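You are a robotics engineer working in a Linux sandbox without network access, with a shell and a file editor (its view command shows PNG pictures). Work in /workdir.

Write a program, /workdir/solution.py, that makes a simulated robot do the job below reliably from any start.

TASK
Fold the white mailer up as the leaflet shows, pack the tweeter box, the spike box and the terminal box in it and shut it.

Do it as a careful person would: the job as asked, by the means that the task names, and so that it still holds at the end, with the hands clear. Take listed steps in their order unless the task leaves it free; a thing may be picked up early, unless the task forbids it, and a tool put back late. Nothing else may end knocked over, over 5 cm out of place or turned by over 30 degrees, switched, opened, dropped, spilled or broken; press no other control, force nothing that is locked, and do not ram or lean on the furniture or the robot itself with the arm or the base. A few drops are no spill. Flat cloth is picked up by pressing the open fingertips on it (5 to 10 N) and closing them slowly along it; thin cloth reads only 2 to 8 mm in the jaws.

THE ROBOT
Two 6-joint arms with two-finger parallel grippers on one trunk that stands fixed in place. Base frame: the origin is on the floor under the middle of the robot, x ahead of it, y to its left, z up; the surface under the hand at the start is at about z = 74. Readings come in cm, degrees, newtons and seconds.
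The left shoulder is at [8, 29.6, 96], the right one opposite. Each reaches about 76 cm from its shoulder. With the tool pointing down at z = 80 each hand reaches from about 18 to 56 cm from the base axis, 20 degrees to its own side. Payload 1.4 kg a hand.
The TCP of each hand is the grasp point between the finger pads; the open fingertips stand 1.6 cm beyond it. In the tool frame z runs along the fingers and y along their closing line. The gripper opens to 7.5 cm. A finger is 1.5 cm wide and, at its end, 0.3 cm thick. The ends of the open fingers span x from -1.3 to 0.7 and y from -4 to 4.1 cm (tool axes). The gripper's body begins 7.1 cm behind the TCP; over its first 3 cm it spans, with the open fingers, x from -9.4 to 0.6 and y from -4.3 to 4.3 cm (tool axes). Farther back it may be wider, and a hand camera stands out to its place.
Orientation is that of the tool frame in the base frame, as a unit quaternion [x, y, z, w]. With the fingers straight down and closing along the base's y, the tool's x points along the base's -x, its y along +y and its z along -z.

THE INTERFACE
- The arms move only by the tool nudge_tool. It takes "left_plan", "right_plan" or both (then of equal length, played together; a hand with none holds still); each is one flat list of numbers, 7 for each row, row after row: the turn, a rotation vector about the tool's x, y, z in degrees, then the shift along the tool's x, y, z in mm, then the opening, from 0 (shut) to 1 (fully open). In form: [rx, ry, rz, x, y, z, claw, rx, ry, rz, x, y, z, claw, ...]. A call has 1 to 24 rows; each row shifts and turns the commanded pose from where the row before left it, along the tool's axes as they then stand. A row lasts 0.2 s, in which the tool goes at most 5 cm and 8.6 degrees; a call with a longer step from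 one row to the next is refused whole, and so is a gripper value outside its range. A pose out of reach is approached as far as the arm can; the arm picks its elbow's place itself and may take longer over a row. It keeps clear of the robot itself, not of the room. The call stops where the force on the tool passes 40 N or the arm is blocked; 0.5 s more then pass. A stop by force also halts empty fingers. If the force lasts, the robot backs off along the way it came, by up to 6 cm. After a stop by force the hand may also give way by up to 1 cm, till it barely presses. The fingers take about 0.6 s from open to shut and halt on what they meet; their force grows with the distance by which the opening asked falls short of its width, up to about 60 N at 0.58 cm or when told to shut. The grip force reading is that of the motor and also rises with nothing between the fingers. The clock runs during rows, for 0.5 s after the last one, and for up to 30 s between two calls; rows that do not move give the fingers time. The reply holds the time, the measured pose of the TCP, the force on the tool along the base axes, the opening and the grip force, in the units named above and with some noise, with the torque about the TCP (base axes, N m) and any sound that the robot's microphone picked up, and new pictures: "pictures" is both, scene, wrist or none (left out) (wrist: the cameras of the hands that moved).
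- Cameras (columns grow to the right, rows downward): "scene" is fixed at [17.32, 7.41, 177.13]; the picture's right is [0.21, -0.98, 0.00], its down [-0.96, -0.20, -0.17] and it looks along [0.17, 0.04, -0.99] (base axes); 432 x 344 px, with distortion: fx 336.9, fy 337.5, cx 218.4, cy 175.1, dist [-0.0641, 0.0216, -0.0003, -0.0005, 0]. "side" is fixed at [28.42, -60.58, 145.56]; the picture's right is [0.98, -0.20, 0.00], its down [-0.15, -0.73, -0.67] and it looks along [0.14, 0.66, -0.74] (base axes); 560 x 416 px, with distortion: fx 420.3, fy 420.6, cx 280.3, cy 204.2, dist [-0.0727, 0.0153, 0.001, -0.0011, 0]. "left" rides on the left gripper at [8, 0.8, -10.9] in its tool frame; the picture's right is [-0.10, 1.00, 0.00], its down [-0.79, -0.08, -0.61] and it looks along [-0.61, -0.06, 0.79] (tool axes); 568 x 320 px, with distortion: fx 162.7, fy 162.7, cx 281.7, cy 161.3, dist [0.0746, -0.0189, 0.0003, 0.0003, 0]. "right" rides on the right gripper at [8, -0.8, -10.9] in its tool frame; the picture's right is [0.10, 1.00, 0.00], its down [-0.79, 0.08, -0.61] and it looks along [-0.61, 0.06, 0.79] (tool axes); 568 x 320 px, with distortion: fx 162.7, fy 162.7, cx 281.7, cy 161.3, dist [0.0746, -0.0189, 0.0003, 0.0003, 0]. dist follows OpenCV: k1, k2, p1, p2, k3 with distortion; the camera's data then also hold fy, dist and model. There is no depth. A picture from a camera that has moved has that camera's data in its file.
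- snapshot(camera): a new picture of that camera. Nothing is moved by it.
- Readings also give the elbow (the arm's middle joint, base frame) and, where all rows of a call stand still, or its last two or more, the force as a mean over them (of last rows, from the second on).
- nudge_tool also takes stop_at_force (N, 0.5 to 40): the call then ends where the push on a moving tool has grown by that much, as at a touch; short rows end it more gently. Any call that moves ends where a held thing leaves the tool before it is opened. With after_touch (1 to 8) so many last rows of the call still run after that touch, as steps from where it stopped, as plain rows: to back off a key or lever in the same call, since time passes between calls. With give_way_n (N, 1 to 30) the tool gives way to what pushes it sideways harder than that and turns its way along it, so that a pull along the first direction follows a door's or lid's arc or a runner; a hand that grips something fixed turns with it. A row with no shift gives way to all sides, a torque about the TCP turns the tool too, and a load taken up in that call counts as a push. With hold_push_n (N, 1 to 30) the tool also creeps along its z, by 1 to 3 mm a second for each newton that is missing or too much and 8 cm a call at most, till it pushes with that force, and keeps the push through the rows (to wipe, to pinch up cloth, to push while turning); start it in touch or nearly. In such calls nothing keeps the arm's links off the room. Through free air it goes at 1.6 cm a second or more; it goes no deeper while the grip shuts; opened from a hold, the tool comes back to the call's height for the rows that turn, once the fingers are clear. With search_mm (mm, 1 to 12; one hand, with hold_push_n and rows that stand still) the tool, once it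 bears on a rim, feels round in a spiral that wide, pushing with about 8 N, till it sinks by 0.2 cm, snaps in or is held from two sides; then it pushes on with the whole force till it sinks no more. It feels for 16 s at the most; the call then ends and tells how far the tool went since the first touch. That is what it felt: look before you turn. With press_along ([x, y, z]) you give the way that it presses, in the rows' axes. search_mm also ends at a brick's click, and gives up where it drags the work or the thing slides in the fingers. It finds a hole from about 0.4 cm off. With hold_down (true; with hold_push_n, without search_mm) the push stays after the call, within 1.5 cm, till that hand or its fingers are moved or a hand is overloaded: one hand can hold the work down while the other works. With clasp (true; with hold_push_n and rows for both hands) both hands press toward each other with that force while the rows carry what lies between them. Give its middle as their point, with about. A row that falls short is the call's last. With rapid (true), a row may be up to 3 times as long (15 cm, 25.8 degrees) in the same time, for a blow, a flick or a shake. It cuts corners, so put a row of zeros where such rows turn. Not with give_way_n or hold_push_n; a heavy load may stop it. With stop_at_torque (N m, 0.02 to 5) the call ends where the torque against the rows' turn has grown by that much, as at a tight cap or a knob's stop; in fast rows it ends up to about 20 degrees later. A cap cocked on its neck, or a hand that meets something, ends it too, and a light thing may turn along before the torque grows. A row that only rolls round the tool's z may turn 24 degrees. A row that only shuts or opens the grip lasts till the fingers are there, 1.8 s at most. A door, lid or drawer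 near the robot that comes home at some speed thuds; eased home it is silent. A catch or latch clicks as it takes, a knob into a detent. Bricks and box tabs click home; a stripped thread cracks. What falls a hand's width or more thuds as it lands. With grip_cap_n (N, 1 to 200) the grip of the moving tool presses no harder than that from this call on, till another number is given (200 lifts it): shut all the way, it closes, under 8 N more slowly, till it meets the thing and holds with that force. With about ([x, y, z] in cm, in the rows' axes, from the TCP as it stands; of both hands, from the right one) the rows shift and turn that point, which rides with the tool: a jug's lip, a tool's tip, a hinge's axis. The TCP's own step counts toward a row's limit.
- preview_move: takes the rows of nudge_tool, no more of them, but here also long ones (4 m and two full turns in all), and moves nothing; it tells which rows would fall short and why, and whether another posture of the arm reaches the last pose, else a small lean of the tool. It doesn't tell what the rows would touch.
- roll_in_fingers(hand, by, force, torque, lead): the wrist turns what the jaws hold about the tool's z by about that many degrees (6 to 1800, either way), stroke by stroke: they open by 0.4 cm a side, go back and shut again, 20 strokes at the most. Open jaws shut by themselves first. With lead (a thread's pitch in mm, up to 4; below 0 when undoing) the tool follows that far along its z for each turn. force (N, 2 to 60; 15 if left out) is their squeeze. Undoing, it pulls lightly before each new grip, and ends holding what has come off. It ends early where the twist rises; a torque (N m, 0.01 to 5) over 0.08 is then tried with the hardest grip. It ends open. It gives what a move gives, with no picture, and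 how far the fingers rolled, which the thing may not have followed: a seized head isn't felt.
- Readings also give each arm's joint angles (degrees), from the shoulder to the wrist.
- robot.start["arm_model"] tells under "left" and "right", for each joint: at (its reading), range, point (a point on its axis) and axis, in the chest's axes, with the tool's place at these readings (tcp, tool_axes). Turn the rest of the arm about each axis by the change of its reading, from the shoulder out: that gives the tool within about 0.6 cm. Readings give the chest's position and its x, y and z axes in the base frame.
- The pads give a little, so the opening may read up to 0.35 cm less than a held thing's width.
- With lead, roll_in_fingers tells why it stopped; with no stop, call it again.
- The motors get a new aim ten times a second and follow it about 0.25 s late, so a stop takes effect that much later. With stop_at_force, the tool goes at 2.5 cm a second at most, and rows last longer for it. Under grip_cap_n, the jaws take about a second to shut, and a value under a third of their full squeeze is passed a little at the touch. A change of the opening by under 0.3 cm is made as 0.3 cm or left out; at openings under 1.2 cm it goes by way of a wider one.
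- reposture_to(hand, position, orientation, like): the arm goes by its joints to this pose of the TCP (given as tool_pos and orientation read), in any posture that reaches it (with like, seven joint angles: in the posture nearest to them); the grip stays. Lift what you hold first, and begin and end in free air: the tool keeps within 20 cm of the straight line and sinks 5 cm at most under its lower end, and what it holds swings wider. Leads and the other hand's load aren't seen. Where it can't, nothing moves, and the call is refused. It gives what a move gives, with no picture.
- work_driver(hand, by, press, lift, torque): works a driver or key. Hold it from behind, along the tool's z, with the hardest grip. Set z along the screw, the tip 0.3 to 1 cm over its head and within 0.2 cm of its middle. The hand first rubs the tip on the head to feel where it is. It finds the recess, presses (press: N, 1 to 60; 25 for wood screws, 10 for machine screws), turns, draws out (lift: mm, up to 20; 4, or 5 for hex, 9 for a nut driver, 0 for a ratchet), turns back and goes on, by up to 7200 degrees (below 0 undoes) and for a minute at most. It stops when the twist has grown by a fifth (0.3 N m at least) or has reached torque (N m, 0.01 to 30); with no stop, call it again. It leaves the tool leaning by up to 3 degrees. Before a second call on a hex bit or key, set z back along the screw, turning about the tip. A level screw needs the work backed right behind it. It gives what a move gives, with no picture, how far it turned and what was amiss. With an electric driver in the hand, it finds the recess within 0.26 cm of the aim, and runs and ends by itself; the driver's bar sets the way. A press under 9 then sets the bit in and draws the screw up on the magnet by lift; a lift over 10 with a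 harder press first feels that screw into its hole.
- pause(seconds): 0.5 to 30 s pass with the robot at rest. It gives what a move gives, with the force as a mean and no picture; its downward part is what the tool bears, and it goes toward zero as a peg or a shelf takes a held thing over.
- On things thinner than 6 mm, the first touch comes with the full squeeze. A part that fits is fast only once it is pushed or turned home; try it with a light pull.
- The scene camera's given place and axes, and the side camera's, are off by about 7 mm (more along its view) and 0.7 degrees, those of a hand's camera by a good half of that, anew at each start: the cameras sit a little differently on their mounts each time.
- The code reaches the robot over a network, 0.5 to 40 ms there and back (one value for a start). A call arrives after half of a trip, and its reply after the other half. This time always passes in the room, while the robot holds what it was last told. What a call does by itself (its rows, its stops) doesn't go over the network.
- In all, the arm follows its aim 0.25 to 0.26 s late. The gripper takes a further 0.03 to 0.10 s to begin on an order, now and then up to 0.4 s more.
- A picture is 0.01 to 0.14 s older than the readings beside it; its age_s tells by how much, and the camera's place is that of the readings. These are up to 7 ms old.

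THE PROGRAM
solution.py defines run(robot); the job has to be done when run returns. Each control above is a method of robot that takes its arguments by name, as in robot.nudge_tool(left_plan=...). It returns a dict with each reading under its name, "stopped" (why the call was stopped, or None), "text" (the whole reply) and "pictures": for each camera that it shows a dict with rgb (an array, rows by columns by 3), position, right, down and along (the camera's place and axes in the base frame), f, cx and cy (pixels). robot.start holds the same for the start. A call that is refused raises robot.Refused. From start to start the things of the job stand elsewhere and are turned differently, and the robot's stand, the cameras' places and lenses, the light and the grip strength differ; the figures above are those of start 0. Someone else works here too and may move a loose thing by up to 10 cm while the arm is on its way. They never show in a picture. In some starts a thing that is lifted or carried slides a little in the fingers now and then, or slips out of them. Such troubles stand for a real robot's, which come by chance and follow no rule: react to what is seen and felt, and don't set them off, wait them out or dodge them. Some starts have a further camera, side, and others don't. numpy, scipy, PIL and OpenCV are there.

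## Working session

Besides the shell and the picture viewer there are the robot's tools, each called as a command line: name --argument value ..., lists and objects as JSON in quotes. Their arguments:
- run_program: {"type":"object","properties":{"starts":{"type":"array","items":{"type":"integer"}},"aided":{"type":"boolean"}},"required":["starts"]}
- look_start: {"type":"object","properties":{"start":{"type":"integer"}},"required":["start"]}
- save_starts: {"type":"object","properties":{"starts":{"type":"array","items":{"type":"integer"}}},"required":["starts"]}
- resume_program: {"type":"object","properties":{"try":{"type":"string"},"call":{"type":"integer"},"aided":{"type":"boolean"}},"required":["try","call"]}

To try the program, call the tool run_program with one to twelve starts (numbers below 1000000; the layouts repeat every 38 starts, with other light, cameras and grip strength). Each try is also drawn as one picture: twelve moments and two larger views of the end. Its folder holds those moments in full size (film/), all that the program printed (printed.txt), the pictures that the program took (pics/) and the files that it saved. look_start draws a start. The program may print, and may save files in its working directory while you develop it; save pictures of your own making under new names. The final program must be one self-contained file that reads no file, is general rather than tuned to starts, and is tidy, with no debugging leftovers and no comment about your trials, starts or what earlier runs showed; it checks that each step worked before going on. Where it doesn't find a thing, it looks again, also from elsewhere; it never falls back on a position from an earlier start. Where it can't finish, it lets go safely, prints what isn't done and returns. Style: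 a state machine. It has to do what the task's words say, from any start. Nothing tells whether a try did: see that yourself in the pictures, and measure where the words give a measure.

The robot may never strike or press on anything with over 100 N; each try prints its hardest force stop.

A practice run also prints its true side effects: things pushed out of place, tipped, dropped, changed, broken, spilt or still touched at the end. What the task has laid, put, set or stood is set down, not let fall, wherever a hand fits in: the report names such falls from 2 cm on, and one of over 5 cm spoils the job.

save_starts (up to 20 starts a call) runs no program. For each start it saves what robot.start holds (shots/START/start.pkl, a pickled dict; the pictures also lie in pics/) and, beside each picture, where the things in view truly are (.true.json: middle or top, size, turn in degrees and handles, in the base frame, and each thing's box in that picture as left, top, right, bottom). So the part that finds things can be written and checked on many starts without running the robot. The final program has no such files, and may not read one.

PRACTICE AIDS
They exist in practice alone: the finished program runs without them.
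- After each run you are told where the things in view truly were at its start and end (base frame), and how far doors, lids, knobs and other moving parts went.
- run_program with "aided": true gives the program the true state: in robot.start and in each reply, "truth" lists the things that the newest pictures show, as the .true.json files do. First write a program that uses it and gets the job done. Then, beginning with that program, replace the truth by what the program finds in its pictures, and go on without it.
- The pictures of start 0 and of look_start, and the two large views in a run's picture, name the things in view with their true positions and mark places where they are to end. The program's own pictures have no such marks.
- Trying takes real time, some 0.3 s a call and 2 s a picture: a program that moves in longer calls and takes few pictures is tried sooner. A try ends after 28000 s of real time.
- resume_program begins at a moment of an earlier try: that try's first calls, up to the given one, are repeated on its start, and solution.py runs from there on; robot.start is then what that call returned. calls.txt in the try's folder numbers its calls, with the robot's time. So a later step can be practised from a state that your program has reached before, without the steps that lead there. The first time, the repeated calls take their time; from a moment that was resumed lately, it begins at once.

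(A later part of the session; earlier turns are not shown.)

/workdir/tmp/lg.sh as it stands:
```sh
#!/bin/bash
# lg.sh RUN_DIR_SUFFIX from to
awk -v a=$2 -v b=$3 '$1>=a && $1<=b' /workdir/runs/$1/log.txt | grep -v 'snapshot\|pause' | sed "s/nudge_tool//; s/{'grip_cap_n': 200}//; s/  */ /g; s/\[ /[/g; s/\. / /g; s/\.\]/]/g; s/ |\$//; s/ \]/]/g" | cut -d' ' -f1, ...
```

View /workdir/tmp/a.png

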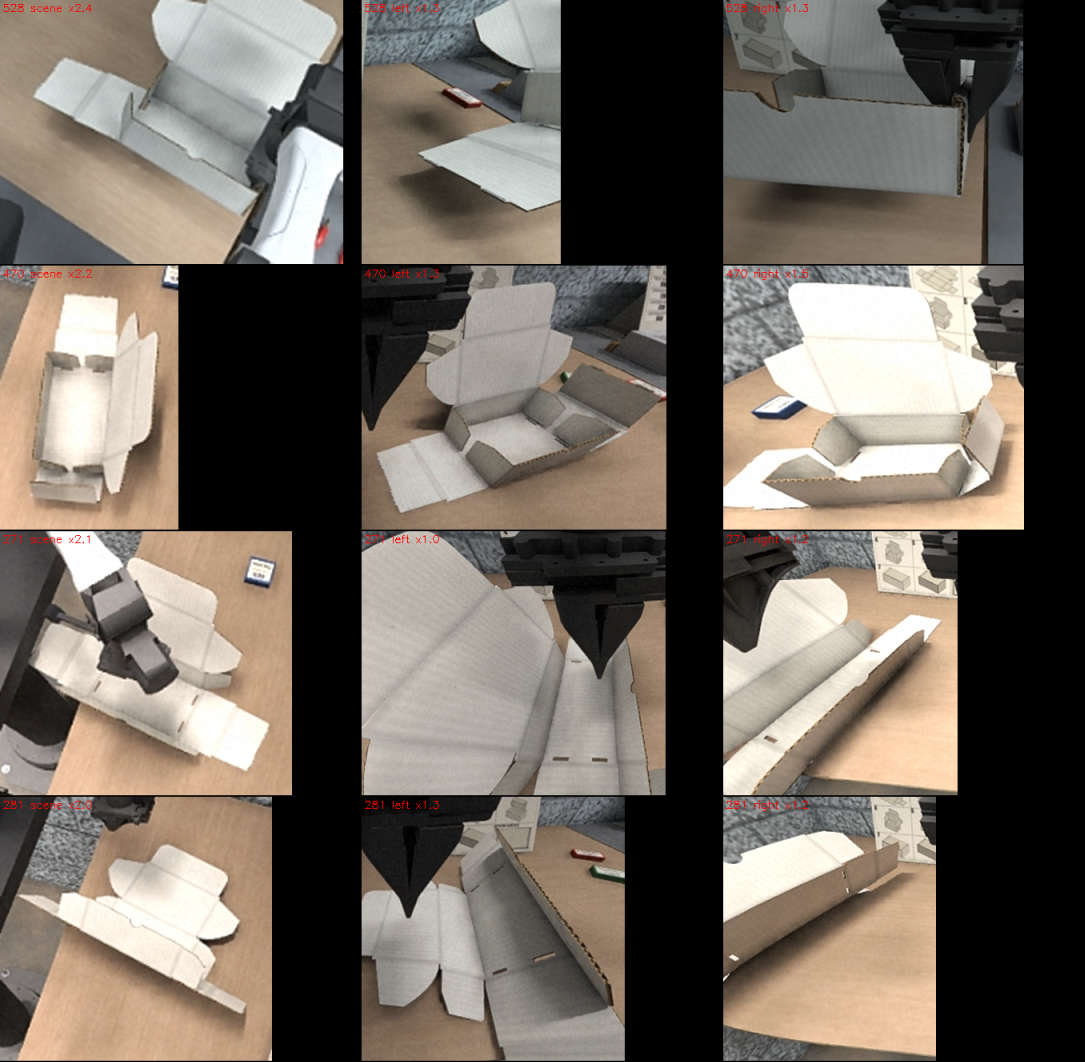

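```bash
cd /workdir; cat src/goods.py src/table.py src/plan.py src/pack.py
```

```text
GOODS = {"spike box": (7.5, 4.0, 1.6), "terminal box": (7.0, 4.5, 1.6), "tweeter box": (5.6, 5.6, 1.8)}


def footprint(name, margin=0.0):
    a, b = np.array(GOODS[name][:2]) / 2 + margin
    return np.array([(-a, -b, 0), (a, -b, 0), (a, b, 0), (-a, b, 0)])


def box_colour(view, rgb, name):
    """How far colours are those of a box: red for the spikes, green for the terminals, blue for the tweeter."""
    red, green = view.tint(rgb + 8)
    amount = {"spike box": np.minimum(red - 0.05, -1.5 * green - 0.1), "terminal box": np.minimum(green - 0.12, -red),
              "tweeter box": np.minimum(-red - 0.48, -red - 0.3 - green)}[name]
    return np.clip(amount / 0.3, 0, 1) * (rgb.max(-1) > 25)


def box_match(view, ink, name, poses, height, offsets):
    """For poses (x, y, yaw), how well a box's outline parts its colour from what lies round it."""
    corners, tall = footprint(name), GOODS[name][2]
    rim = np.linspace(corners, np.roll(corners, -1, 0), 8)[1:-1].reshape(-1, 3) @ [1, 1j, 0]
    outs = np.tile([-1j, 1, 1j, -1], 6)
    spin = np.exp(1j * np.radians(poses[:, 2:]))
    rim, outs = rim * spin + poses[:, :1] + 1j * poses[:, 1:2], outs * spin
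    facing = ((complex(*view.pose[:2, 3]) - rim) * outs.conj()).real > 0
    z = np.where(facing, height, height + tall)

    def ink_at(offset):
        p = rim + offset * outs
        return view.sample(view.project(np.stack([p.real, p.imag, z], -1)), ink)

    return np.mean([(ink_at(-offset) - ink_at(offset)).mean(1) for offset in offsets], 0)


def in_sight(view, frames, points):
    """Which points a view shows from above, past the robot and the mailer."""
    seen = view.sees(points) & view.looks_down_on(points)
    seen[seen] = card_on_sight(frames, view.pose[:3, 3], points[seen]) < 0
    return seen


def find_box(views, frames, name, points, allowed=True):
    """Seeks a box over a grid of places on the level where it would lie; gives its pose, or None."""
    height, tall = points[0, 0, 2], GOODS[name][2]
    raised = points + Z * tall / 2
    seen = np.array([in_sight(view, frames, raised) for view in views])
    colour = np.array([box_colour(view, view.sample(view.project(raised)), name) for view in views])
    votes = cv2.GaussianBlur((colour * seen).sum(0) / np.maximum(seen.sum(0), 1) * allowed, (0, 0), 2.5 / (points[1, 0, 0] - points[0, 0, 0]))
    if votes.max() < 0.015:
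        return None
    centre = raised.reshape(-1, 3)[votes.argmax()]
    around = centre + grid([-3, 0, 3], [-3, 0, 3], 0)
    worth = [in_sight(view, frames, around).mean() ** 2 * view.focal[0] / np.linalg.norm(view.pose[:3, 3] - centre) for view in views]
    chosen = [(views[k], worth[k]) for k in np.argsort(worth)[::-1][:4] if worth[k] > 0.3 * max(worth)]
    if not chosen:
        return None
    inks = [(0.5 * box_colour(view, view.rgb, name) + 0.5 * view.unlike_wood(view.rgb)).astype(np.float32) for view, _ in chosen]
    best, score = np.array([*centre[:2], 0.0]), 0.0
    for shift, swing, counts, offsets in ((3, 85, (13, 18), (0.3, 0.7)), (0.6, 9, (9, 9), (0.15, 0.3)), (0.15, 2, (5, 7), (0.15, 0.3))):
        steps = np.linspace(-shift, shift, counts[0])
        poses = best + np.stack(np.meshgrid(steps, steps, np.linspace(-swing, swing, counts[1])), -1).reshape(-1, 3)
        scores = sum(w * box_match(view, ink, name, poses, height, offsets) for (view, w), ink in zip(chosen, inks))
        best, score = poses[scores.argmax()], scores.max() / sum(w for _, w in chosen)
    return shifted(level(*best), z=height - TABLE) if score > 0.2 else None


CELLS = grid(np.arange(0, 96.0), np.arange(-75, 86.0), TABLE)
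COLUMN = 8.5


def cells_under(outlines):
    """Marks the cells of the table that any of the outlines covers."""
    mask = np.zeros(CELLS.shape[:2], np.uint8)
    for outline in outlines:
        cv2.fillPoly(mask, [np.round((outline - CELLS[0, 0])[:, 1::-1] * 16).astype(np.int32)], 1, shift=4)
    return mask > 0


def blank_cells(poses):
    return cells_under(apply(pose, outline) for pose in poses for outline in OUTLINES.values())


def distance_from(mask):
    """For each cell, how far off the nearest marked one is; below 0 inside the marks."""
    outside, inside = (cv2.distanceTransform(m.astype(np.uint8), cv2.DIST_L2, 5) for m in (~mask, mask))
    return np.clip(np.where(mask, 0.5 - inside, outside - 0.5), -99, 99)


def value_at(field, points):
    i, j = (np.clip(np.round(points[..., k] - CELLS[0, 0, k]).astype(int), 0, field.shape[k] - 1) for k in (0, 1))
    return field[i, j]


def run_round(good, start):
    """First and last index of the unbroken run of true values about an index."""
    bad = np.flatnonzero(~np.r_[False, good, False]) - 1
    return bad[bad < start].max() + 1, bad[bad > start].min() - 1


class Table:
    """The wooden top: its edges, and what stands on it or beside it and must be left alone."""

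    def __init__(self, views, blank):
        wood, _, seen = np.sum([view.materials(CELLS) for view in views], 0)
        self.known = (seen > 0) & (distance_from(blank_cells([blank])) > 1.5)
        self.bare = self.known & (wood > 0.45 * seen)
        x, y = CELLS[:, 0, 0], CELLS[0, :, 1]
        middle = (y > -36) & (y < 56)
        rows = self.bare[:, middle].sum(1) >= np.maximum(0.55 * self.known[:, middle].sum(1), 5)
        self.front = x[run_round(rows, np.searchsorted(x, 50))[0]] - 0.5
        middle = (x > self.front + 2) & (x < 62)
        columns = self.bare[middle].sum(0) >= 0.4 * self.known[middle].sum(0)
        self.right, self.left = y[list(run_round(columns, np.searchsorted(y, 0)))] + [-0.5, 0.5]
        self.inside = np.minimum(CELLS[..., 0] - self.front, np.minimum(CELLS[..., 1] - self.right, self.left - CELLS[..., 1]))
        other = cv2.morphologyEx((self.known & ~self.bare & (self.inside > 2)).astype(np.uint8), cv2.MORPH_OPEN, np.ones((3, 3), np.uint8))
        _, labels, sizes, _ = cv2.connectedComponentsWithStats(other)
        self.standing = (other > 0) & (sizes[labels, cv2.CC_STAT_AREA] > 200) | (CELLS[..., 1] > self.left + 1)
        self.room = distance_from(self.standing | (np.hypot(CELLS[..., 0], CELLS[..., 1]) < COLUMN))


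def rectangle(half, y0, y1):
    return np.array([(-half, y0, 0), (half, y0, 0), (half, y1, 0), (-half, y1, 0)], float)


def between(poses, count=8):
    return [blend(A, B, k / count) for A, B in zip(poses, poses[1:]) for k in range(count)] + poses[-1:]


class Plan:
    """Where the mailer lies for each stage: across the robot for its long walls, then facing it for all the rest."""
    STAGES = ("turning", "walls", "sliding", "sides", "packing")

    def __init__(self, table):
        self.table = table
        self.across = max((level(x, -3, 0) for x in np.arange(np.clip(table.front + 10.5, 36, 42), 42.5)),
                          key=lambda pose: self.room(pose) - 0.1 * abs(pose[0, 3] - 40))
        self.facing = level(np.clip(table.front + 10, 40, 41.5), 0, -90)

    def room(self, pose):
        """How far, up to 3 cm, the flat blank keeps from what stands round it."""
        return min(value_at(self.table.room, apply(pose, EDGES)).min(), 3)

    def drags(self, pose):
        """The poses by way of which the flat blank is turned across, clear of what stands round it."""
        straight = between([pose, self.across], max(6, round(gap(pose, self.across)[1] / 7.5)))
        shifts = [max(np.arange(-12, 12.5), key=lambda x: self.room(shifted(T, x=x)) - 0.1 * abs(x)) for T in straight[1:-1]]
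        shifts = np.r_[0, np.convolve(shifts, [0.25, 0.5, 0.25], "same"), 0]
        return [shifted(T, x=x) for T, x in zip(straight, shifts)]

    def needs(self, stage, pose):
        """The cells of the table that card and hands pass low over: in this stage, and from this stage on."""
        k = self.STAGES.index(stage)
        across, facing = pose if k in (1, 2) else self.across, pose if k > 2 else self.facing
        cells = [blank_cells(between(self.drags(pose), 2)) if k == 0 else None,
                 blank_cells([across]) | cells_under([apply(across, rectangle(6, -22.5, 38.5))]),
                 cells_under(apply(T, r) for T in between([across, facing], 12) for r in (rectangle(25.3, -6, 6), rectangle(15.4, -8, 8))),
                 cells_under(apply(facing, r) for r in (rectangle(26.5, -14.5, 14.5), rectangle(37.5, -3.5, 6.7))),
                 cells_under([apply(facing, rectangle(17, -14, 20))])]
        return cells[k], np.any(cells[k:], 0)


HOOKS = [(np.array([s * x, y, 0.0]), unit([-s, slant, 0])) for s in (-1, 1)
         for x, y, slant in ((15.9, -6.6, 1), (15.9, 6.6, -1), (12.2, 13.7, -0.13), (9.4, 24.9, -1))]


def squeezing(bench, poses):
    """For each hand, a way and forces by which two fingertips in opposed corners take the flat blank far along the poses."""
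    def apart(pair):
        return pair[0][1, 3] > pair[1][1, 3] and bench.rig.arms_gap(*pair) > 1

    ways = {(hand, k): bench.following(hand, [apply(poses[0], seat - 3.2 * way_in)] + [apply(T, seat) for T in poses])
            for hand in HANDS for k, (seat, way_in) in enumerate(HOOKS)}
    best, choice = 2, None
    for i, j in np.ndindex(len(HOOKS), len(HOOKS)):
        line = HOOKS[j][0] - HOOKS[i][0]
        if np.linalg.norm(line) < 18 or (opposed := min(unit(line) @ HOOKS[i][1], -unit(line) @ HOOKS[j][1])) < 0.7:
            continue
        count = len(list(takewhile(apart, zip(ways["left", i], ways["right", j]))))
        if count + opposed - 1 > best:
            best, choice = count + opposed - 1, (count, {"left": (i, unit(line)), "right": (j, -unit(line))})
    if not choice:
        raise Trouble("the hands cannot reach round the blank")
    count, hooks = choice
    return {hand: (ways[hand, k][:count], [0 * Z] + [T[:3, :3] @ (2.5 * line + HOOKS[k][1]) for T in poses])
            for hand, (k, line) in hooks.items()}


def headings(way):
    """The directions in which the fingers' end arrives at the poses of a way; shorter where it hardly moves."""
    tips = np.array([apply(T, [0, 0, TIP]) for T in way])
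    steps = np.diff(tips, axis=0, prepend=tips[:1])
    return steps / np.maximum(np.linalg.norm(steps, axis=1, keepdims=True), 1)


def slide_fingers(rig, ways):
    """Sets shut fingers on the table and slides them along their ways, each pushing sideways with its forces."""
    rig.travel({hand: [shifted(way[0], z=8), shifted(way[0], z=3.5)] for hand, (way, _) in ways.items()}, 0)
    aims = {hand: [shifted(rig.pushing(hand, T, force + 2.5 * drag - 4 * Z), *0.15 * force - 0.3 * Z)
                   for T, force, drag in zip(way, forces, headings(way))] for hand, (way, forces) in ways.items()}
    rig.move({hand: way[:2] for hand, way in aims.items()}, step=1)
    longest = max(gap(A, B)[0] for way in aims.values() for A, B in zip(way[1:], way[2:]))
    rig.move({hand: between(way[1:], math.ceil(longest / 1.3)) for hand, way in aims.items()}, step=4.5)
    misses = np.array([(apply(way[-1], [0, 0, TIP]) - rig.tip(hand)) * [1, 1, 0] for hand, (way, _) in ways.items()])
    if len(ways) > 1:
        line = unit(rig.tip("left") - rig.tip("right"))
        misses -= np.outer((misses - misses.mean(0)) @ line, line)
    rig.move({hand: shifted(rig.aim(hand), *np.clip(miss, -3, 3)) for hand, miss in zip(ways, misses)}, step=1)
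    loose = {hand: shifted(rig.pose(hand), *-0.3 * forces[len(way) - 1]) for hand, (way, forces) in ways.items()}
    rig.move({hand: [T, shifted(T, z=7)] for hand, T in loose.items()}, step=2)
    rest(rig, *ways)


SLOTS = {"spike box": (-5.85, -18, 0.0), "terminal box": (5.5, 18, 0.0), "tweeter box": (-0.2, 0, 0.5)}
GRIP_HEIGHT = 1.0
PACKING_LEANS = (24, 19, 29, 15, 33)
OPEN_FINGERS = np.array([(x, s * y, z) for s in (-1, 1) for x, y, z in ((0.7, 4.2, TIP), (-0.9, 4.2, TIP), (-2, 4.9, 0.4), (0.7, 4.9, 0.4))])


def like_turns(name):
    return (0, 90, 180, 270) if GOODS[name][0] == GOODS[name][1] else (0, 180)


def grips(name, leans, skews=(0,)):
    """Tool poses, in a box's own axes, that take it across its width: the likeliest first."""
    return [tip_at([0, 0, GOODS[name][2] - GRIP_HEIGHT], turn(Z, a + skew) @ aimed(leaning(X, lean), -X))
            for skew in skews for lean in leans for a in like_turns(name)]


def rim_of(name, pose):
    corners = footprint(name)
    return apply(pose, np.linspace(corners, np.roll(corners, -1, 0), 5).reshape(-1, 3))


class Bench:
    """What is on the table at one moment, and which moves it leaves free. All poses are in the base frame."""

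    def __init__(self, rig, table, frames, boxes):
        self.rig, self.table, self.frames, self.boxes = rig, table, frames, boxes
        outlines = [apply(F, outline) for F, outline in zip(frames, OUTLINES.values())]
        self.card = cells_under(outline for outline in outlines if outline[:, 2].min() < TABLE + 2)

    def card_gap(self, centres, radii):
        gaps = [np.hypot(np.maximum(0, -depth_inside(outline, p)), p[:, 2] - CARD / 2) - radii
                for outline, p in zip(OUTLINES.values(), (apply(inverse(F), centres) for F in self.frames))]
        return np.min(gaps)

    def reaches(self, hand, T, margin=2.0):
        """Whether the arm reaches a pose clear of the robot, the table, what stands on it and the mailer."""
        arm = self.rig.arms[hand]
        read = arm.errors.read(T)
        if arm.margin(read) < margin or arm.body_clearance(read) < 0.6:
            return False
        centres, radii = (a[2:arm.kin.HAND + 6] for a in arm.kin.spheres(T))
        beside = np.maximum(centres[:, 1] - self.table.right + 6.5, centres[:, 2] - TABLE - 8)
        room = np.min([value_at(self.table.room, centres) - 1, centres[:, 2] - TABLE, beside], 0) - radii
        return room.min() > 0.4 and self.card_gap(centres, radii) > 0.7

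    def can_take(self, hand, name, T):
        """Whether the open hand can come down to a pose without touching another thing."""
        fingers = apply(T, OPEN_FINGERS)
        if any(depth_inside(apply(pose, footprint(other)), fingers).max() > -0.5 for other, pose in self.boxes.items() if other != name):
            return False
        if not self.reaches(hand, T):
            return False
        if min(self.card_gap(fingers + Z * z, 0.0) for z in (0.6, 3, 6)) < 0.7:
            return False
        return self.rig.reachable(hand, [inverse(self.rig.work) @ P for P in (*way_down(self.rig, hand, T), shifted(T, z=-0.5))])

    def hands_for(self, pose):
        return HANDS if pose[1, 3] > 0 else HANDS[::-1]

    def packing_grip(self, name, pose):
        """A hand and a grip that hold the box as it must be held in the mailer, or None."""
        hand = self.hands_for(pose)[0]
        return next(((hand, G) for G in grips(name, PACKING_LEANS) if self.can_take(hand, name, pose @ G)), None)

    def spots(self, name, hand, busy):
        """Places where a box could lie, lengthwise to the arm and outside the busy cells: the best first."""
        out = (CELLS - self.rig.arms[hand].kin.points[0])[..., :2]
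        reach, free = np.linalg.norm(out, axis=2), distance_from(busy)
        others = [np.linalg.norm(CELLS - pose[:3, 3], axis=2) - 6 for other, pose in self.boxes.items() if other != name]
        slack = np.min([free - 0.5, self.table.inside + 0.5, self.table.room - 4, reach - 21, 60 - reach, *others], 0)
        worth = np.minimum(slack, 7) - 0.04 * np.linalg.norm(CELLS - self.boxes[name][:3, 3], axis=2) - 0.03 * np.abs(reach - 40)
        cells = np.argwhere(slack > 3.2)
        poses = (level(*CELLS[i, j, :2], math.degrees(math.atan2(*out[i, j, ::-1]))) for i, j in sorted(cells, key=lambda c: -worth[tuple(c)])[:400:3])
        return [pose for pose in poses if value_at(free, rim_of(name, pose)).min() > 1.4]

    def laid(self, name, pose):
        """A box's pose with the height of what it lies on."""
        return shifted(pose, z=TABLE + CARD * value_at(self.card, rim_of(name, pose)).any() - pose[2, 3])

    def takes(self, hand, name):
        """The grips by which a hand can lift a box at all."""
        every = grips(name, (24, 12, 34, 0, -15, 40, -30), (0, 12, -12, 24, -24))
        return list(islice((G for G in every if self.can_take(hand, name, self.boxes[name] @ G)), 6))

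    def parking(self, name, busy):
        """A hand, its grip on a box and its pose to set that down outside the busy cells, or None."""
        for hand in self.hands_for(self.boxes[name]):
            takes = self.takes(hand, name)
            for spot in self.spots(name, hand, busy)[:40] if takes else ():
                puts = ((G, self.laid(name, spot) @ frame(turn(Z, a)) @ G) for G in takes for a in like_turns(name))
                for G, put in puts if self.packing_grip(name, spot) else ():
                    if self.can_take(hand, name, put):
                        return hand, G, put
        return None

    def carrying(self, hand, start, goal):
        """The lowest way from above one pose to above another that keeps hand and box off the mailer."""
        for height in (3.5, 7, 11, 15):
            way = [shifted(start, z=height), shifted(goal, z=height)]
            if all(self.reaches(hand, T, -5) and self.card_gap(T[None, :3, 3] + 2 * Z, 4.5) > 0 for T in between(way)[1:-1]):
                return way + [shifted(goal, z=3)]
        return [shifted(start, z=7), mirrored(REST, hand), shifted(goal, z=7), shifted(goal, z=3)]

    def following(self, hand, points):
        """Poses in which the shut fingers follow points on the table, from the first for as far as they can."""
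        arm, best = self.rig.arms[hand], []

        def pose(point, roll):
            out = arm.outward(point)
            lean = np.interp((point - arm.kin.points[0]) @ out, [13, 27, 45, 62, 70], [-30, 0, 15, 40, 52])
            return standing(point, aimed(leaning(out, lean), turn(Z, roll * SIDES[hand]) @ -out))

        inside = value_at(self.table.inside, np.array(points))
        least = np.minimum.accumulate(inside)
        onto_the_edge = (least < 1.5) & (inside > np.maximum(least + 1, -1.5))
        points = points[:np.argmax(np.r_[onto_the_edge, True])]
        for roll in (45, 0, 90, -45, -90):
            way = list(takewhile(lambda T: self.reaches(hand, T, 4), (pose(point, roll) for point in points)))
            best = max(best, way, key=len)
            if len(best) == len(points):
                break
        return best

    def drawing(self, name, busy):
        """A hand and a way along which its fingertip can draw a box out of the busy cells and into reach, or None."""
        start = self.boxes[name][:3, 3] * [1, 1, 0] + TABLE * Z
        card = distance_from(self.card)
        hand = self.hands_for(self.boxes[name])[0]
        spots = sorted((spot[:3, 3] for spot in self.spots(name, hand, busy)), key=lambda spot: np.linalg.norm(spot - start))
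        for behind, spot in ((behind, spot) for behind in (6, 4, 2) for spot in spots[:12]):
            line = np.linspace(start, spot, 8)
            gaps = np.min([value_at(card, line) - 4.5] + [np.linalg.norm(line - pose[:3, 3], axis=1) - 8.5 for other, pose in self.boxes.items() if other != name], 0)
            if gaps.min() > min(0, gaps[0]) - 0.5:
                way = self.following(hand, line - np.outer(np.linspace(behind, 2, 8), unit(spot - start)))
                if len(way) > 4:
                    return hand, way
        return None

    def clearing(self, name, now, later, must_grip):
        """The move, if any, that takes a box out of the cells that are needed, or makes it fit to be packed."""
        def clear_of(busy):
            return value_at(distance_from(busy), rim_of(name, self.boxes[name])).min() > 0

        fit = self.packing_grip(name, self.boxes[name]) is not None
        if fit and clear_of(later):
            return None
        goals = [later]
        if not clear_of(now) or must_grip and not fit:
            flat = bool(self.frames[:, 2, 2].min() > 0.9)
            goals += [np.abs(CELLS[..., 1]) > 9] * flat + [now]
        if any(self.takes(hand, name) for hand in HANDS):
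            return next((("park", *move) for move in (self.parking(name, busy) for busy in goals) if move), None)
        return next((("draw", *move) for move in (self.drawing(name, busy) for busy in (later, now, self.card)) if move), None)


def way_down(rig, hand, T):
    """Poses by way of which a hand comes to hover above a pose; near the arm's foot they lie farther out."""
    arm = rig.arms[hand]
    out = arm.outward(T[:3, 3])
    near = np.clip(28 - (T[:3, 3] - arm.kin.points[0]) @ out, 0, 8)
    return [shifted(T, *10 * Z + 0.8 * near * out), shifted(T, *5 * Z + 0.25 * near * out)]


def take(rig, hand, name, T):
    """Comes down on a box, grips it and lifts it; gives how far above the planned pose it was gripped."""
    rig.move({hand: [way_down(rig, hand, T)[-1], shifted(T, z=0.6)]}, step=1.5)
    rig.settle(hand, T, 2, 0.15)
    rig.move({hand: [0] * 2}, grip_cap_n=25)
    high = rig.pose(hand)[2, 3] - T[2, 3]
    rig.move({hand: [0 if holds(rig, hand, name) else JAWS, shifted(rig.aim(hand), z=3.5)]}, step=1.5)
    check_held(rig, hand, name)
    return high


def holds(rig, hand, name):
    return rig.arms[hand].claw == 0 and -0.7 < rig.arms[hand].opening - GOODS[name][1] < 1.2


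def check_held(rig, hand, name):
    if not holds(rig, hand, name):
        raise Trouble(f"the {name} is not in the fingers")


def set_down(rig, hand, name, T, opening):
    rig.move({hand: shifted(T, z=0.8)}, step=1.5, patience=0)
    check_held(rig, hand, name)
    rig.settle(hand, shifted(T, z=0.15), 2, 0.15)
    rig.move({hand: [opening] * 2}, grip_cap_n=200)


def beside_the_tray(s, lean=24):
    return tip_at([s * 24, -1, 6], aimed(leaning(Y, lean), -Y))


def put_in_the_tray(rig, hand, name, lean, high):
    """Takes the held box over the side wall and sets it down in its slot, the fingers leaning away from the near wall."""
    s, (x, tilt, drop), (_, width, tall) = SIDES[hand], SLOTS[name], GOODS[name]
    z = CARD + tall - GRIP_HEIGHT + high + drop + abs(cos_sin(tilt)[1]) * width / 2
    T = tip_at([x, 0.4, z], turn(Y, -tilt) @ aimed(leaning(Y, lean), -Y))
    rig.travel({hand: [shifted(beside_the_tray(s, lean), x=-s * 7, z=5), shifted(T, y=-0.5, z=9.5)]})
    check_held(rig, hand, name)
    rig.move({hand: shifted(T, z=3)}, step=2, patience=0)
    rig.settle(hand, shifted(T, z=2.5), 1, 0.15)
    set_down(rig, hand, name, T, width + 0.5)
    here = rig.aim(hand)
    rig.move({hand: [shifted(here, *-2 * here[:3, 2]), shifted(here, -1.5 * np.sign(tilt), -1, 10)]}, step=2)
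    rest(rig, hand, by_way_of=[shifted(beside_the_tray(s), y=-2, z=8)])
```

```bash
cd /workdir; grep -h click runs/088_start*/out.txt | sort | cut -c8- | uniq -c | head -5; grep -A8 '#108' runs/088_start2/out.txt | cut -c1-200; tmp/lg.sh 088_start2 108 175 | cut -c1-130; grep -A6 '#350' runs/088_start6/out.txt | cut -c1-200
```

```text
     14  click, click
#108 park tweeter left (32.0 44.0 -62)
  >>114 left out of reach, : row 4 (row 4: the arm would meet the robot's body; short by 1.1 cm and 0.0 degrees)
  >>115 left out of reach, : row 1 (row 1: the arm would meet the robot's body; short by 3.1 cm and 1.0 degrees)
  >>116 left out of reach, : row 1 (row 1: the arm would meet the robot's body; short by 3.0 cm and 1.0 degrees)
park: the tweeter box is not in the fingers
#142 park tweeter left (32.0 44.0 -62)
  >>148 left out of reach, : row 4 (row 4: the arm would meet the robot's body; short by 1.1 cm and 0.0 degrees)
  >>149 left out of reach, : row 1 (row 1: the arm would meet the robot's body; short by 3.0 cm and 1.0 degrees)
  >>150 left out of reach, : row 1 (row 1: the arm would meet the robot's body; short by 3.0 cm and 1.0 degrees)
109 l [21.2 23.9 80] z [-14 26] aim [21.1 24 80.1] F [0 -0 -0] g 7.5 | 
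114 l [20.4 24.3 77.7] z [-14 26] aim [19.5 24.6 75.7] F [0 0 1] g 7.5 | 
115 l [20.4 24.3 77.7] z [-14 26] aim [19.5 24.6 75.2] F [0 -0 1] g 7.5 | 
116 l [20.4 24.3 77.7] z [-14 26] aim [19.5 24.6 75.2] F [-0 1 1] g 7.5 | 
117 {'grip_cap_n': 25} l [20.2 24.3 77.6] z [-14 26] aim [20.4 24.3 77.7] F [-0 0 -0] g 0.0 | 
118 l [20.2 24.4 80.9] z [-14 26] aim [20.4 24.3 81.2] F [1 0 -1] g 7.5 | 
119 l [20.1 24.5 92.9] z [-14 26] aim [20.2 24.4 92.9] F [0 -1 0] g 7.5 | 
120 l [35.4 28.8 93.8] z [10 -0] aim [35.3 29 93.4] F [1 1 -0] g 0.0 | r [35.4 -28.8 93.6] z [10 0] aim [35.3 -29 93.4] F [0 -1 -1
121 reposture_to {'hand': 'left', 'position': [36.430492376383285, 29.088448947113083, 95.62671002266336], 'like': [2.0, 4.5, 0.0,
143 l [21.3 23.8 80.1] z [-14 26] aim [21.4 23.8 80.1] F [-2 0 1] g 7.5 | 
148 l [20.4 24.3 77.8] z [-14 26] aim [19.6 24.6 75.7] F [0 -1 0] g 7.5 | 
149 l [20.4 24.3 77.8] z [-14 26] aim [19.6 24.6 75.3] F [0 0 2] g 7.5 | 
150 l [20.4 24.3 77.8] z [-14 26] aim [19.6 24.6 75.3] F [0 -0 1] g 7.5 | 
151 {'grip_cap_n': 25} l [20.2 24.4 77.6] z [-14 26] aim [20.4 24.3 77.8] F [0 1 -0] g 0.0 | 
152 l [20.3 24.4 81.1] z [-14 26] aim [20.4 24.3 81.3] F [1 -1 -1] g 7.5 | 
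153 l [20.3 24.3 92.8] z [-14 26] aim [20.3 24.4 93.1] F [0 -0 -2] g 7.5 | 
154 l [35.3 29 93.7] z [10 -0] aim [35.3 29 93.4] F [-0 -1 -1] g 0.0 | r [35.4 -28.8 93.7] z [10 0] aim [35.3 -29 93.4] F [-0 -0 -
155 reposture_to {'hand': 'left', 'position': [36.430492376383285, 29.088448947113083, 95.62671002266336], 'like': [1.8, 4.3, 0.0,
#350 roll_side left 
     Linner=24
  >>368 row 11 (left): the held thing left the tool
  >>372 row 3 (left): the held thing left the tool
  >>374 click, click
  >>375 left out of reach, : row 1 (row 1: the arm can't take that pose from this posture; short by 0.0 cm and 5.0 degrees)
  >>376 row 3 (right): 40 N 
```

```bash
cd /workdir; sed -n 58,176p src/kin.py
```

```text
    R = A[:3, :3] @ cv2.Rodrigues(rotvec(A[:3, :3].T @ B[:3, :3]) * s)[0]
    return frame(R, A[:3, 3] + s * (B[:3, 3] - A[:3, 3]))


def gap(A, B):
    """Distance (cm) and angle (degrees) between two poses."""
    cos = (np.trace(A[:3, :3].T @ B[:3, :3]) - 1) / 2
    return np.linalg.norm(A[:3, 3] - B[:3, 3]), math.degrees(math.acos(max(-1.0, min(1.0, cos))))


def aimed(z, x):
    """Tool orientation with the fingers along z and the camera's side toward x."""
    z = unit(z)
    x = unit(np.asarray(x, float) - z * (z @ np.asarray(x, float)))
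    return np.column_stack([x, np.cross(z, x), z])


def wrap(degrees):
    return (degrees + 180.0) % 360.0 - 180.0


class Kinematics:
    """Forward and inverse kinematics of one arm, from the model that the robot gives."""
    USED = [0, 1, 3, 4, 5, 6]
    HAND = 13
    STIFFNESS = np.array([75.0, 75.0, 75.0, 11.0, 11.0, 11.0])

    def __init__(self, model, chest):
        self.at = np.array(model["at"], float)[self.USED]
        self.range = np.array(model["range"], float)[self.USED]
        self.points = apply(chest, np.array(model["point"])[self.USED])
        self.axes = np.array([unit(a) for a in np.array(model["axis"])[self.USED] @ chest[:3, :3].T])
        tool = Rot.from_matrix(np.array(model["tool_axes"]).T).as_matrix()
        self.tool = chest @ frame(tool, model["tcp"])
        p, a = self.points, self.axes
        wrist = p[5] + a[5] * ((p[4] - p[5]) @ a[5])
        self.wrist_in_tool = apply(inverse(self.tool), wrist)
        out = np.cross(a[1], Z)
        self.heading = math.degrees(math.atan2(out[1], out[0]))
        self.shoulder_out = (p[1] - p[0]) @ out
        self.lengths, self.slopes = [], []
        for v in (p[2] - p[1], p[3] - p[2], wrist - p[3]):
            self.lengths.append(math.hypot(v @ out, v[2]))
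            self.slopes.append(math.degrees(math.atan2(v[2], v @ out)))
        self.swing_sign = 1.0 if a[4] @ out > 0 else -1.0

    def links(self, q):
        """The motion of each link away from the model's own posture."""
        T, out = np.eye(4), []
        for point, axis, change in zip(self.points, self.axes, q - self.at):
            T = T @ hinge(point, axis, change)
            out.append(T)
        return out

    def forward(self, q):
        return self.links(q)[-1] @ self.tool

    def loaded(self, T, force, point):
        """The command under which the soft joints let the tool rest at T while it pushes at a point with a force."""
        q = self.solve(T)[0]
        L = self.links(q)
        torque = [np.cross(link[:3, :3] @ axis, point - apply(link, at)) @ force / 100
                  for link, axis, at in zip(L, self.axes, self.points)]
        return self.forward(q + np.degrees(torque / self.STIFFNESS)) @ inverse(L[-1] @ self.tool) @ T

    def spheres(self, T):
        """Centres and radii of spheres that roughly fill the hand (the first HAND of them) and the arm."""
        L, p = self.links(self.solve(T)[0]), self.points
        wrist, swing = apply(T, self.wrist_in_tool), apply(L[3], p[4])
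        shoulder, elbow, pitch = apply(L[0], p[1]), apply(L[1], p[2]), apply(L[2], p[3])
        parts = [(apply(T, [[0, 0, 0.6], [-1.2, 0, -1.6], [4, 0, -11.8]]), 1.0),
                 (apply(T, [[-2.4, 0, -4], [8.3, 0, -11.3]]), 2.4),
                 (apply(T, [[x, y, -7.2] for x in (-7.2, -4.4, -1.6) for y in (-2.2, 2.2)]), 2.3),
                 (apply(T, [[-4.4, 0, -10.5], [-4.4, 0, -13.5]]), 3.0),
                 (np.linspace(wrist, wrist + 1.45 * (swing - wrist), 3), 4.3), (np.linspace(pitch, swing, 3), 4.5),
                 (np.linspace(elbow, pitch, 8), 3.3), (np.linspace(shoulder, elbow, 7), 4.7)]
        return np.vstack([c for c, _ in parts]), np.concatenate([[r] * len(c) for c, r in parts])

    def eased(self, T, margin=3.0):
        """The pose turned about its point by as little as keeps the wrist's joints off their limits."""
        place, x = T[:3, 3] + T[:3, 2], T[:3, 0]
        for _ in range(8):
            q = self.solve(T)[0]
            held = np.r_[q[:3], np.clip(q, self.range[:, 0] + margin, self.range[:, 1] - margin)[3:]]
            if np.abs(held - q).max() < 0.3:
                break
            R = (self.forward(held) @ inverse(self.forward(q)) @ T)[:3, :3]
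            R = aimed(R[:, 2], x) if held[5] == q[5] else R
            T, x = frame(R, place - R[:, 2]), R[:, 0]
        return T

    def solve(self, T):
        """Joint angles for a tool pose and their least margin to a limit (degrees; below 0 out of reach)."""
        wrist = apply(T, self.wrist_in_tool)
        d = wrist - self.points[0]
        heading = math.atan2(d[1], d[0])
        out = np.array([math.cos(heading), math.sin(heading), 0.0])
        side = np.array([-out[1], out[0], 0.0])
        z = T[:3, 2]
        slope = math.atan2(z[2], z @ out)
        if slope > math.pi / 2:
            slope -= 2 * math.pi
        a, b, c = self.lengths
        r = d @ out - self.shoulder_out - c * math.cos(slope)
        h = wrist[2] - self.points[1][2] - c * math.sin(slope)
        reach = math.hypot(r, h)
        spare = a + b - 0.8 - reach
        reach = min(max(reach, 3.0), a + b)
        base = math.atan2(h, r)
        upper = base + math.acos(min(1.0, (a * a + reach * reach - b * b) / (2 * a * reach)))
        fore = base - math.acos(min(1.0, (b * b + reach * reach - a * a) / (2 * b * reach)))
        d1, d2, d3 = (s0 - math.degrees(s) for s0, s in zip(self.slopes, (upper, fore, slope)))
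        q = self.at.copy()
        q[0] += wrap(math.degrees(heading) - self.heading) * self.axes[0][2]
        q[1:4] += d1, d2 - d1, d3 - d2
        q[4] = 90.0 + self.swing_sign * math.degrees(math.asin(max(-1.0, min(1.0, z @ side))))
        swing_axis = np.cross(out * math.cos(slope) + Z * math.sin(slope), side)
        q[5] = math.degrees(math.atan2(-swing_axis @ T[:3, 1], -swing_axis @ T[:3, 0])) * self.swing_sign
        return q, min((q - self.range[:, 0]).min(), (self.range[:, 1] - q).min(), 5 * spare)
```

```bash
cd /workdir; tmp/lg.sh 088_start6 368 380 | cut -c1-190; grep -n '^ *37[5-6]\b' runs/088_start6/calls.txt | cut -c1-300
```

```text
368 l [-9.5 0.3 2.9] z [0 36] aim [-10.1 0.6 2.2] F [0 -1 0] g 2.3 | 
369 l [-9.6 0.5 2.6] z [0 36] aim [-10.1 0.6 2.2] F [-0 -3 4] g 2.3 | r [5 -0.6 0] z [-19 0] aim [7.4 -5.4 -4.7] F [3 -0 24] g 0.0 | 
370 l [-10.2 0.5 2.5] z [-1 36] aim [-10.1 0.6 2.2] F [-1 -2 3] g 0.8 | 
371 l [-10 1.8 1.7] z [1 36] aim [-10.8 2.1 0.6] F [0 -4 12] g 1.6 | 
372 l [-10.2 1.8 1.8] z [1 36] aim [-10.8 2.1 0.6] F [-0 -1 1] g 1.0 | 
373 l [-10.3 1.8 1.6] z [0 36] aim [-10.8 2.1 0.6] F [1 -7 13] g 1.0 | r [4.9 -0.5 0.1] z [-19 0] aim [7.4 -5.4 -4.7] F [3 2 23] g 0.0 | 
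374 l [-10.3 1.8 1.3] z [-0 36] aim [-11.8 0.6 -1] F [-2 -8 18] g 0.9 | 
375 l [-10.1 2 1.7] z [0 36] aim [-10.2 3 10.3] F [-0 -0 1] g 1.5 | 
376 l [-13 2.3 2.2] z [9 41] aim [-20.1 -0 3.7] F [1 -0 -1] g 4.5 | 
377 l [41.6 13.2 87.5] z [40 -7] aim [41.9 12.8 88.2] F [1 -0 -1] g 7.5 | 
378 r [39.3 -3.6 85.8] z [-1 21] aim [39.6 -2.8 86.5] F [-1 -1 -1] g 0.0 | 
379 l [35.4 29.1 93.9] z [10 -0] aim [35.3 29 93.4] F [-1 1 -1] g 0.0 | r [35.4 -29.1 94] z [11 0] aim [35.3 -29 93.4] F [1 1 0] g 0.0 | 
380 reposture_to {'hand': 'left', 'position': [36.31915930327814, 29.074412896131555, 95.35028034595803], 'like': [1.3, 3.3, 0.0, 105.0, 57.3, 89.3, -0.4], 'orientation': [0.0173487992493190
375:375 551.3 s nudge_tool
376:376 552.4 s nudge_tool
```

```bash
cd /workdir; grep -rh "out of reach" runs/*/out.txt runs/*/printed.txt 2>/dev/null | sed 's/>>[0-9]* //; s/[0-9.]\+/N/g; s/\(N, \)\+/Ns, /' | cut -c1-260 | sort | uniq -c | sort -rn | head -20; grep -rh "from this posture" runs/*/out.txt runs/*/printed.txt | cut -c1-400 | head -8
```

```text
     33   right hand out of reach, : row N (row N: the arm would meet the other arm; short by N cm and N degrees)
     25   right hand out of reach, approached as far as the arm can: row N (row N: the arm would meet the robot's body; short by N cm and N degrees)
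     23   left hand out of reach, approached as far as the arm can: row N (row N: joint N at its end (N is at the shoulder); short by N cm and N degrees)
     14   left hand out of reach, approached as far as the arm can: row N (row N: the arm can't take that pose from this posture; short by N cm and N degree
     12   left hand out of reach, : row N (row N: the arm would meet the robot's body; short by N cm and N degrees)
     11   left hand out of reach, approached as far as the arm can: row N (row N: the arm would meet the robot's body; short by N cm and N degrees)
     10   right hand out of reach, approached as far as the arm can: row N (row N: the arm would meet the other arm; short by N cm and N degrees)
     10   right hand out of reach, approached as far as the arm can: row N (row N: joint N at its end (N is at the shoulder); short by N cm and N degrees)
      9   left out of reach, : row N (row N: the arm would meet the robot's body; short by N cm and N degrees)
      4   right hand out of reach, approached as far as the arm can: row N (row N: the arm can't take that pose from this posture; short by N cm and N degre
      4   left out of reach, : row N (row N: the arm would meet the other arm; short by N cm and N degrees)
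      3   left hand out of reach, approached as far as the arm can: row N (row N: the arm is stretched; short by N cm and N degrees)
      2   right out of reach, : row N (row N: the arm would meet the other arm; short by N cm and N degrees)
      2   right hand out of reach, : row N (row N: the arm can't take that pose from this posture; short by N cm and N degrees)
      2   right hand out of reach, : row N (row N: joint N at its end ; short by N cm and N degrees)
      2   left hand out of reach, approached as far as the arm can: row N (row N: joint Ns, N at its end (N is at the shoulder); short by N cm and N degrees)
      1   right out of reach, : row N (row N: the arm can't take that pose from this posture; short by N cm and N degrees)
      1   right hand out of reach, approached as far as the arm can: row N (row N: the arm is stretched; short by N cm and N degrees)
      1   left out of reach, : row N (row N: the arm can't take that pose from this posture; short by N cm and N degrees)
      1   left hand out of reach, approached as far as the arm can: row N (row N: the arm can't take that pose from this posture; short by N cm and N degrees)
  >>254 right hand out of reach, : row 4 (row 4: the arm can't take that pose from this posture; short by 0.4 cm and 0.0 degrees)
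  >>467 right hand out of reach, : row 1 (row 1: the arm can't take that pose from this posture; short by 0.0 cm and 5.0 degrees)
  >>113 right out of reach, : row 8 (row 8: the arm can't take that pose from this posture; short by 2.0 cm and 1.0 degrees)
  >>375 left out of reach, : row 1 (row 1: the arm can't take that pose from this posture; short by 0.0 cm and 5.0 degrees)
  >>157 left hand out of reach, approached as far as the arm can: row 1 (row 1: the arm can't take that pose from this posture; short by 0.0 cm and 3.0 degrees)
  >>59 right hand out of reach, approached as far as the arm can: row 9 (row 9: the arm can't take that pose from this posture; short by 0.8 cm and 2.0 degre
  >>83 right hand out of reach, approached as far as the arm can: row 9 (row 9: the arm can't take that pose from this posture; short by 1.2 cm and 2.0 degre
  >>95 right hand out of reach, approached as far as the arm can: row 9 (row 9: the arm can't take that pose from this posture; short by 1.1 cm and 3.0 degre
```

```bash
cd /workdir; sed -n 373,377p runs/088_start6/calls.txt; for f in $(grep -l "out of reach" runs/08[4-8]*/out.txt); do d=$(dirname $f); grep -o '>>[0-9]* \(left\|right\).*out of reach.*' $f | head -3 | while read l; do n=$(echo $l | grep -o '^>>[0-9]*' | cut -c3-); echo "$(basename $d) $(echo $l | sed 's/hand //; s/out of reach, : row [0-9]* (//; s/the arm //' | cut -c1-100)"; echo "      dt $(awk -v n=$n '$1==n-1{a=$2} $1==n{print $2-a}' $d/calls.txt) $(tmp/lg.sh $(basename $d) $n $n | cut -c1-150)"; done; done | head -60
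```

```text
373 548.6 s nudge_tool
374 549.9 s nudge_tool
375 551.3 s nudge_tool
376 552.4 s nudge_tool
377 555.4 s nudge_tool
084_start0 >>227 right row 4: would meet the other arm; short by 1.1 cm and 2.0 degrees)
      dt 1.4 227 r [-1.4 -1.9 2.2] z [-1 43] aim [-1 -13 5.1] F [0 -3 3] g 0.0
084_start2 >>111 left row 2: would meet the robot's body; short by 0.7 cm and 0.0 degrees)
      dt 1 111 l [20.3 24.5 79.6] z [-14 26] aim [19.6 24.6 75.7] F [0 0 0] g 7.5
084_start2 >>112 left row 1: would meet the robot's body; short by 2.6 cm and 0.0 degrees)
      dt 0.7 112 l [20.3 24.5 79.6] z [-14 26] aim [19.6 24.6 77.1] F [0 0 -0] g 7.5
084_start2 >>113 left row 1: would meet the robot's body; short by 2.7 cm and 0.0 degrees)
      dt 0.8 113 l [20.3 24.5 79.6] z [-14 26] aim [19.6 24.6 77.1] F [1 -1 0] g 7.5
084_start21 >>187 right row 1: would meet the other arm; short by 0.5 cm and 0.0 degrees)
      dt 0.8 187 l [36.8 23.9 74] z [10 1] aim [30.6 21.1 73.5] F [7 7 -1] g 0.0 | r [49.5 11.9 74.5] z [25 27] aim [46.2 12 70.1] F [0 -0 3] g 0.0
084_start21 >>391 right row 4: would meet the other arm; short by 0.8 cm and 2.0 degrees)
      dt 1.4 391 r [-0.7 -0.9 4.1] z [1 46] aim [-1 -13 5.1] F [1 0 -1] g 0.0
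084_start30 >>361 right row 3: would meet the other arm; short by 0.9 cm and 5.0 degrees)
      dt 1.4 361 r [9.9 -2.6 3.1] z [-1 9] aim [10.5 2.1 0.6] F [1 1 1] g 1.6
084_start30 >>363 right row 1: would meet the other arm; short by 0.7 cm and 3.0 degrees)
      dt 0.8 363 r [9.9 -2.6 3.1] z [-1 9] aim [11.4 0.6 -1] F [1 0 -0] g 1.0
084_start30 >>364 right row 1: would meet the other arm; short by 0.7 cm and 3.0 degrees)
      dt 0.7 364 r [9.9 -2.6 3.1] z [-1 9] aim [12.3 -1 -2.3] F [1 0 0] g 1.0
084_start33 >>236 right row 17: would meet the other arm; short by 0.7 cm and 2.0 degrees)
      dt 4 236 r [-1.1 -3.9 3.7] z [-0 49] aim [-3.6 -2.5 -2.6] F [-0 -4 1] g 0.0
084_start33 >>237 right row 1: would meet the other arm; short by 3.3 cm and 7.0 degrees)
      dt 0.7 237 r [-1.1 -3.6 3.5] z [-0 48] aim [-3.9 -2.9 -3.5] F [0 -5 -0] g 0.0
084_start33 >>239 right row 1: would meet the other arm; short by 1.2 cm and 2.0 degrees)
      dt 0.7 239 r [-1.1 -3.6 3.5] z [-0 48] aim [-1 -13 5] F [1 -3 0] g 0.0
084_start6 >>232 right row 18: would meet the other arm; short by 0.9 cm and 2.0 degrees)
      dt 4.2 232 r [-1.5 -3.1 3.4] z [0 47] aim [-3.6 -2.7 -2.6] F [-1 -5 0] g 0.0
084_start6 >>235 right row 1: would meet the other arm; short by 0.4 cm and 1.0 degrees)
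      dt 0.7 235 r [-1.6 -1.8 1.4] z [-1 39] aim [-1 -13 5] F [1 -9 15] g 0.0
084_start6 >>467 right row 1: can't take that pose from this posture; short by 0.0 cm and 5.0 degrees)
      dt 2 467 r [9.4 -3.6 7.1] z [-3 3] aim [10.1 2.1 0.6] F [1 0 2] g 1.6
084_start9 >>323 right row 17: would meet the other arm; short by 0.7 cm and 2.0 degrees)
      dt 4 323 r [-1.7 -3.9 3.8] z [-1 49] aim [-3.2 -2.9 -2] F [-0 -4 1] g 0.0
084_start9 >>324 right row 1: would meet the other arm; short by 1.7 cm and 4.0 degrees)
      dt 0.8 324 r [-1.7 -3.2 3.3] z [-1 46] aim [-3.4 -3.3 -2.8] F [0 -4 3] g 0.0
084_start9 >>326 right row 1: would meet the other arm; short by 1.9 cm and 2.0 degrees)
      dt 0.7 326 r [-1.7 -3.2 3.3] z [-1 46] aim [-1 -13 5] F [-1 -3 2] g 0.0
087_start0 >>10 right row 5: would meet the other arm; short by 2.8 cm and 0.0 degrees)
      dt 1.5 10 r [39.8 -8.7 86.5] z [0 0] aim [40 -0 86.4] F [-2 -2 -0] g 0.0 | 
088_start2 >>114 left row 4: would meet the robot's body; short by 1.1 cm and 0.0 degrees)
      dt 1.4 114 l [20.4 24.3 77.7] z [-14 26] aim [19.5 24.6 75.7] F [0 0 1] g 7.5 | 
088_start2 >>115 left row 1: would meet the robot's body; short by 3.1 cm and 1.0 degrees)
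      dt 0.7 115 l [20.4 24.3 77.7] z [-14 26] aim [19.5 24.6 75.2] F [0 -0 1] g 7.5 | 
088_start2 >>116 left row 1: would meet the robot's body; short by 3.0 cm and 1.0 degrees)
      dt 0.7 116 l [20.4 24.3 77.7] z [-14 26] aim [19.5 24.6 75.2] F [-0 1 1] g 7.5 | 
088_start21 >>159 left row 15: would meet the other arm; short by 1.0 cm and 1.0 degrees)
      dt 3.6 159 l [54.3 9.1 74] z [24 -9] aim [47.6 8.6 70.3] F [5 2 4] g 0.0 | r [34.5 -0.6 74.3] z [8 10] aim [36 1.3 74.5] F [-4 -3 4] g 0.0 | 
088_start21 >>160 left row 1: would meet the other arm; short by 4.4 cm and 8.0 degrees)
      dt 1.3 160 l [54.3 9.2 74] z [24 -9] aim [49.9 21 71.5] F [6 2 5] g 0.0 | r [34.5 -0.6 74.3] z [8 10] aim [47.6 3 74.2] F [-3 -2 4] g 0.0 | 
088_start21 >>163 left row 1: would meet the other arm; short by 0.8 cm and 0.0 degrees)
      dt 0.7 163 l [32.9 23.7 74.5] z [0 -0] aim [31.1 20.2 73.2] F [13 13 -2] g 0.0 | r [36.6 10 74.2] z [18 20] aim [48.6 14.1 70] F [-4 -12 16] g 0.0 | 
088_start23 >>113 right row 8: can't take that pose from this posture; short by 2.0 cm and 1.0 degrees)
      dt 2.3 113 r [61.4 -5.6 84.7] z [12 36] aim [62 -5.3 91.1] F [-3 -1 -1] g 7.5 | 
088_start6 >>375 left row 1: can't take that pose from this posture; short by 0.0 cm and 5.0 degrees)
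      dt 1.4 375 l [-10.1 2 1.7] z [0 36] aim [-10.2 3 10.3] F [-0 -0 1] g 1.5 | 
```

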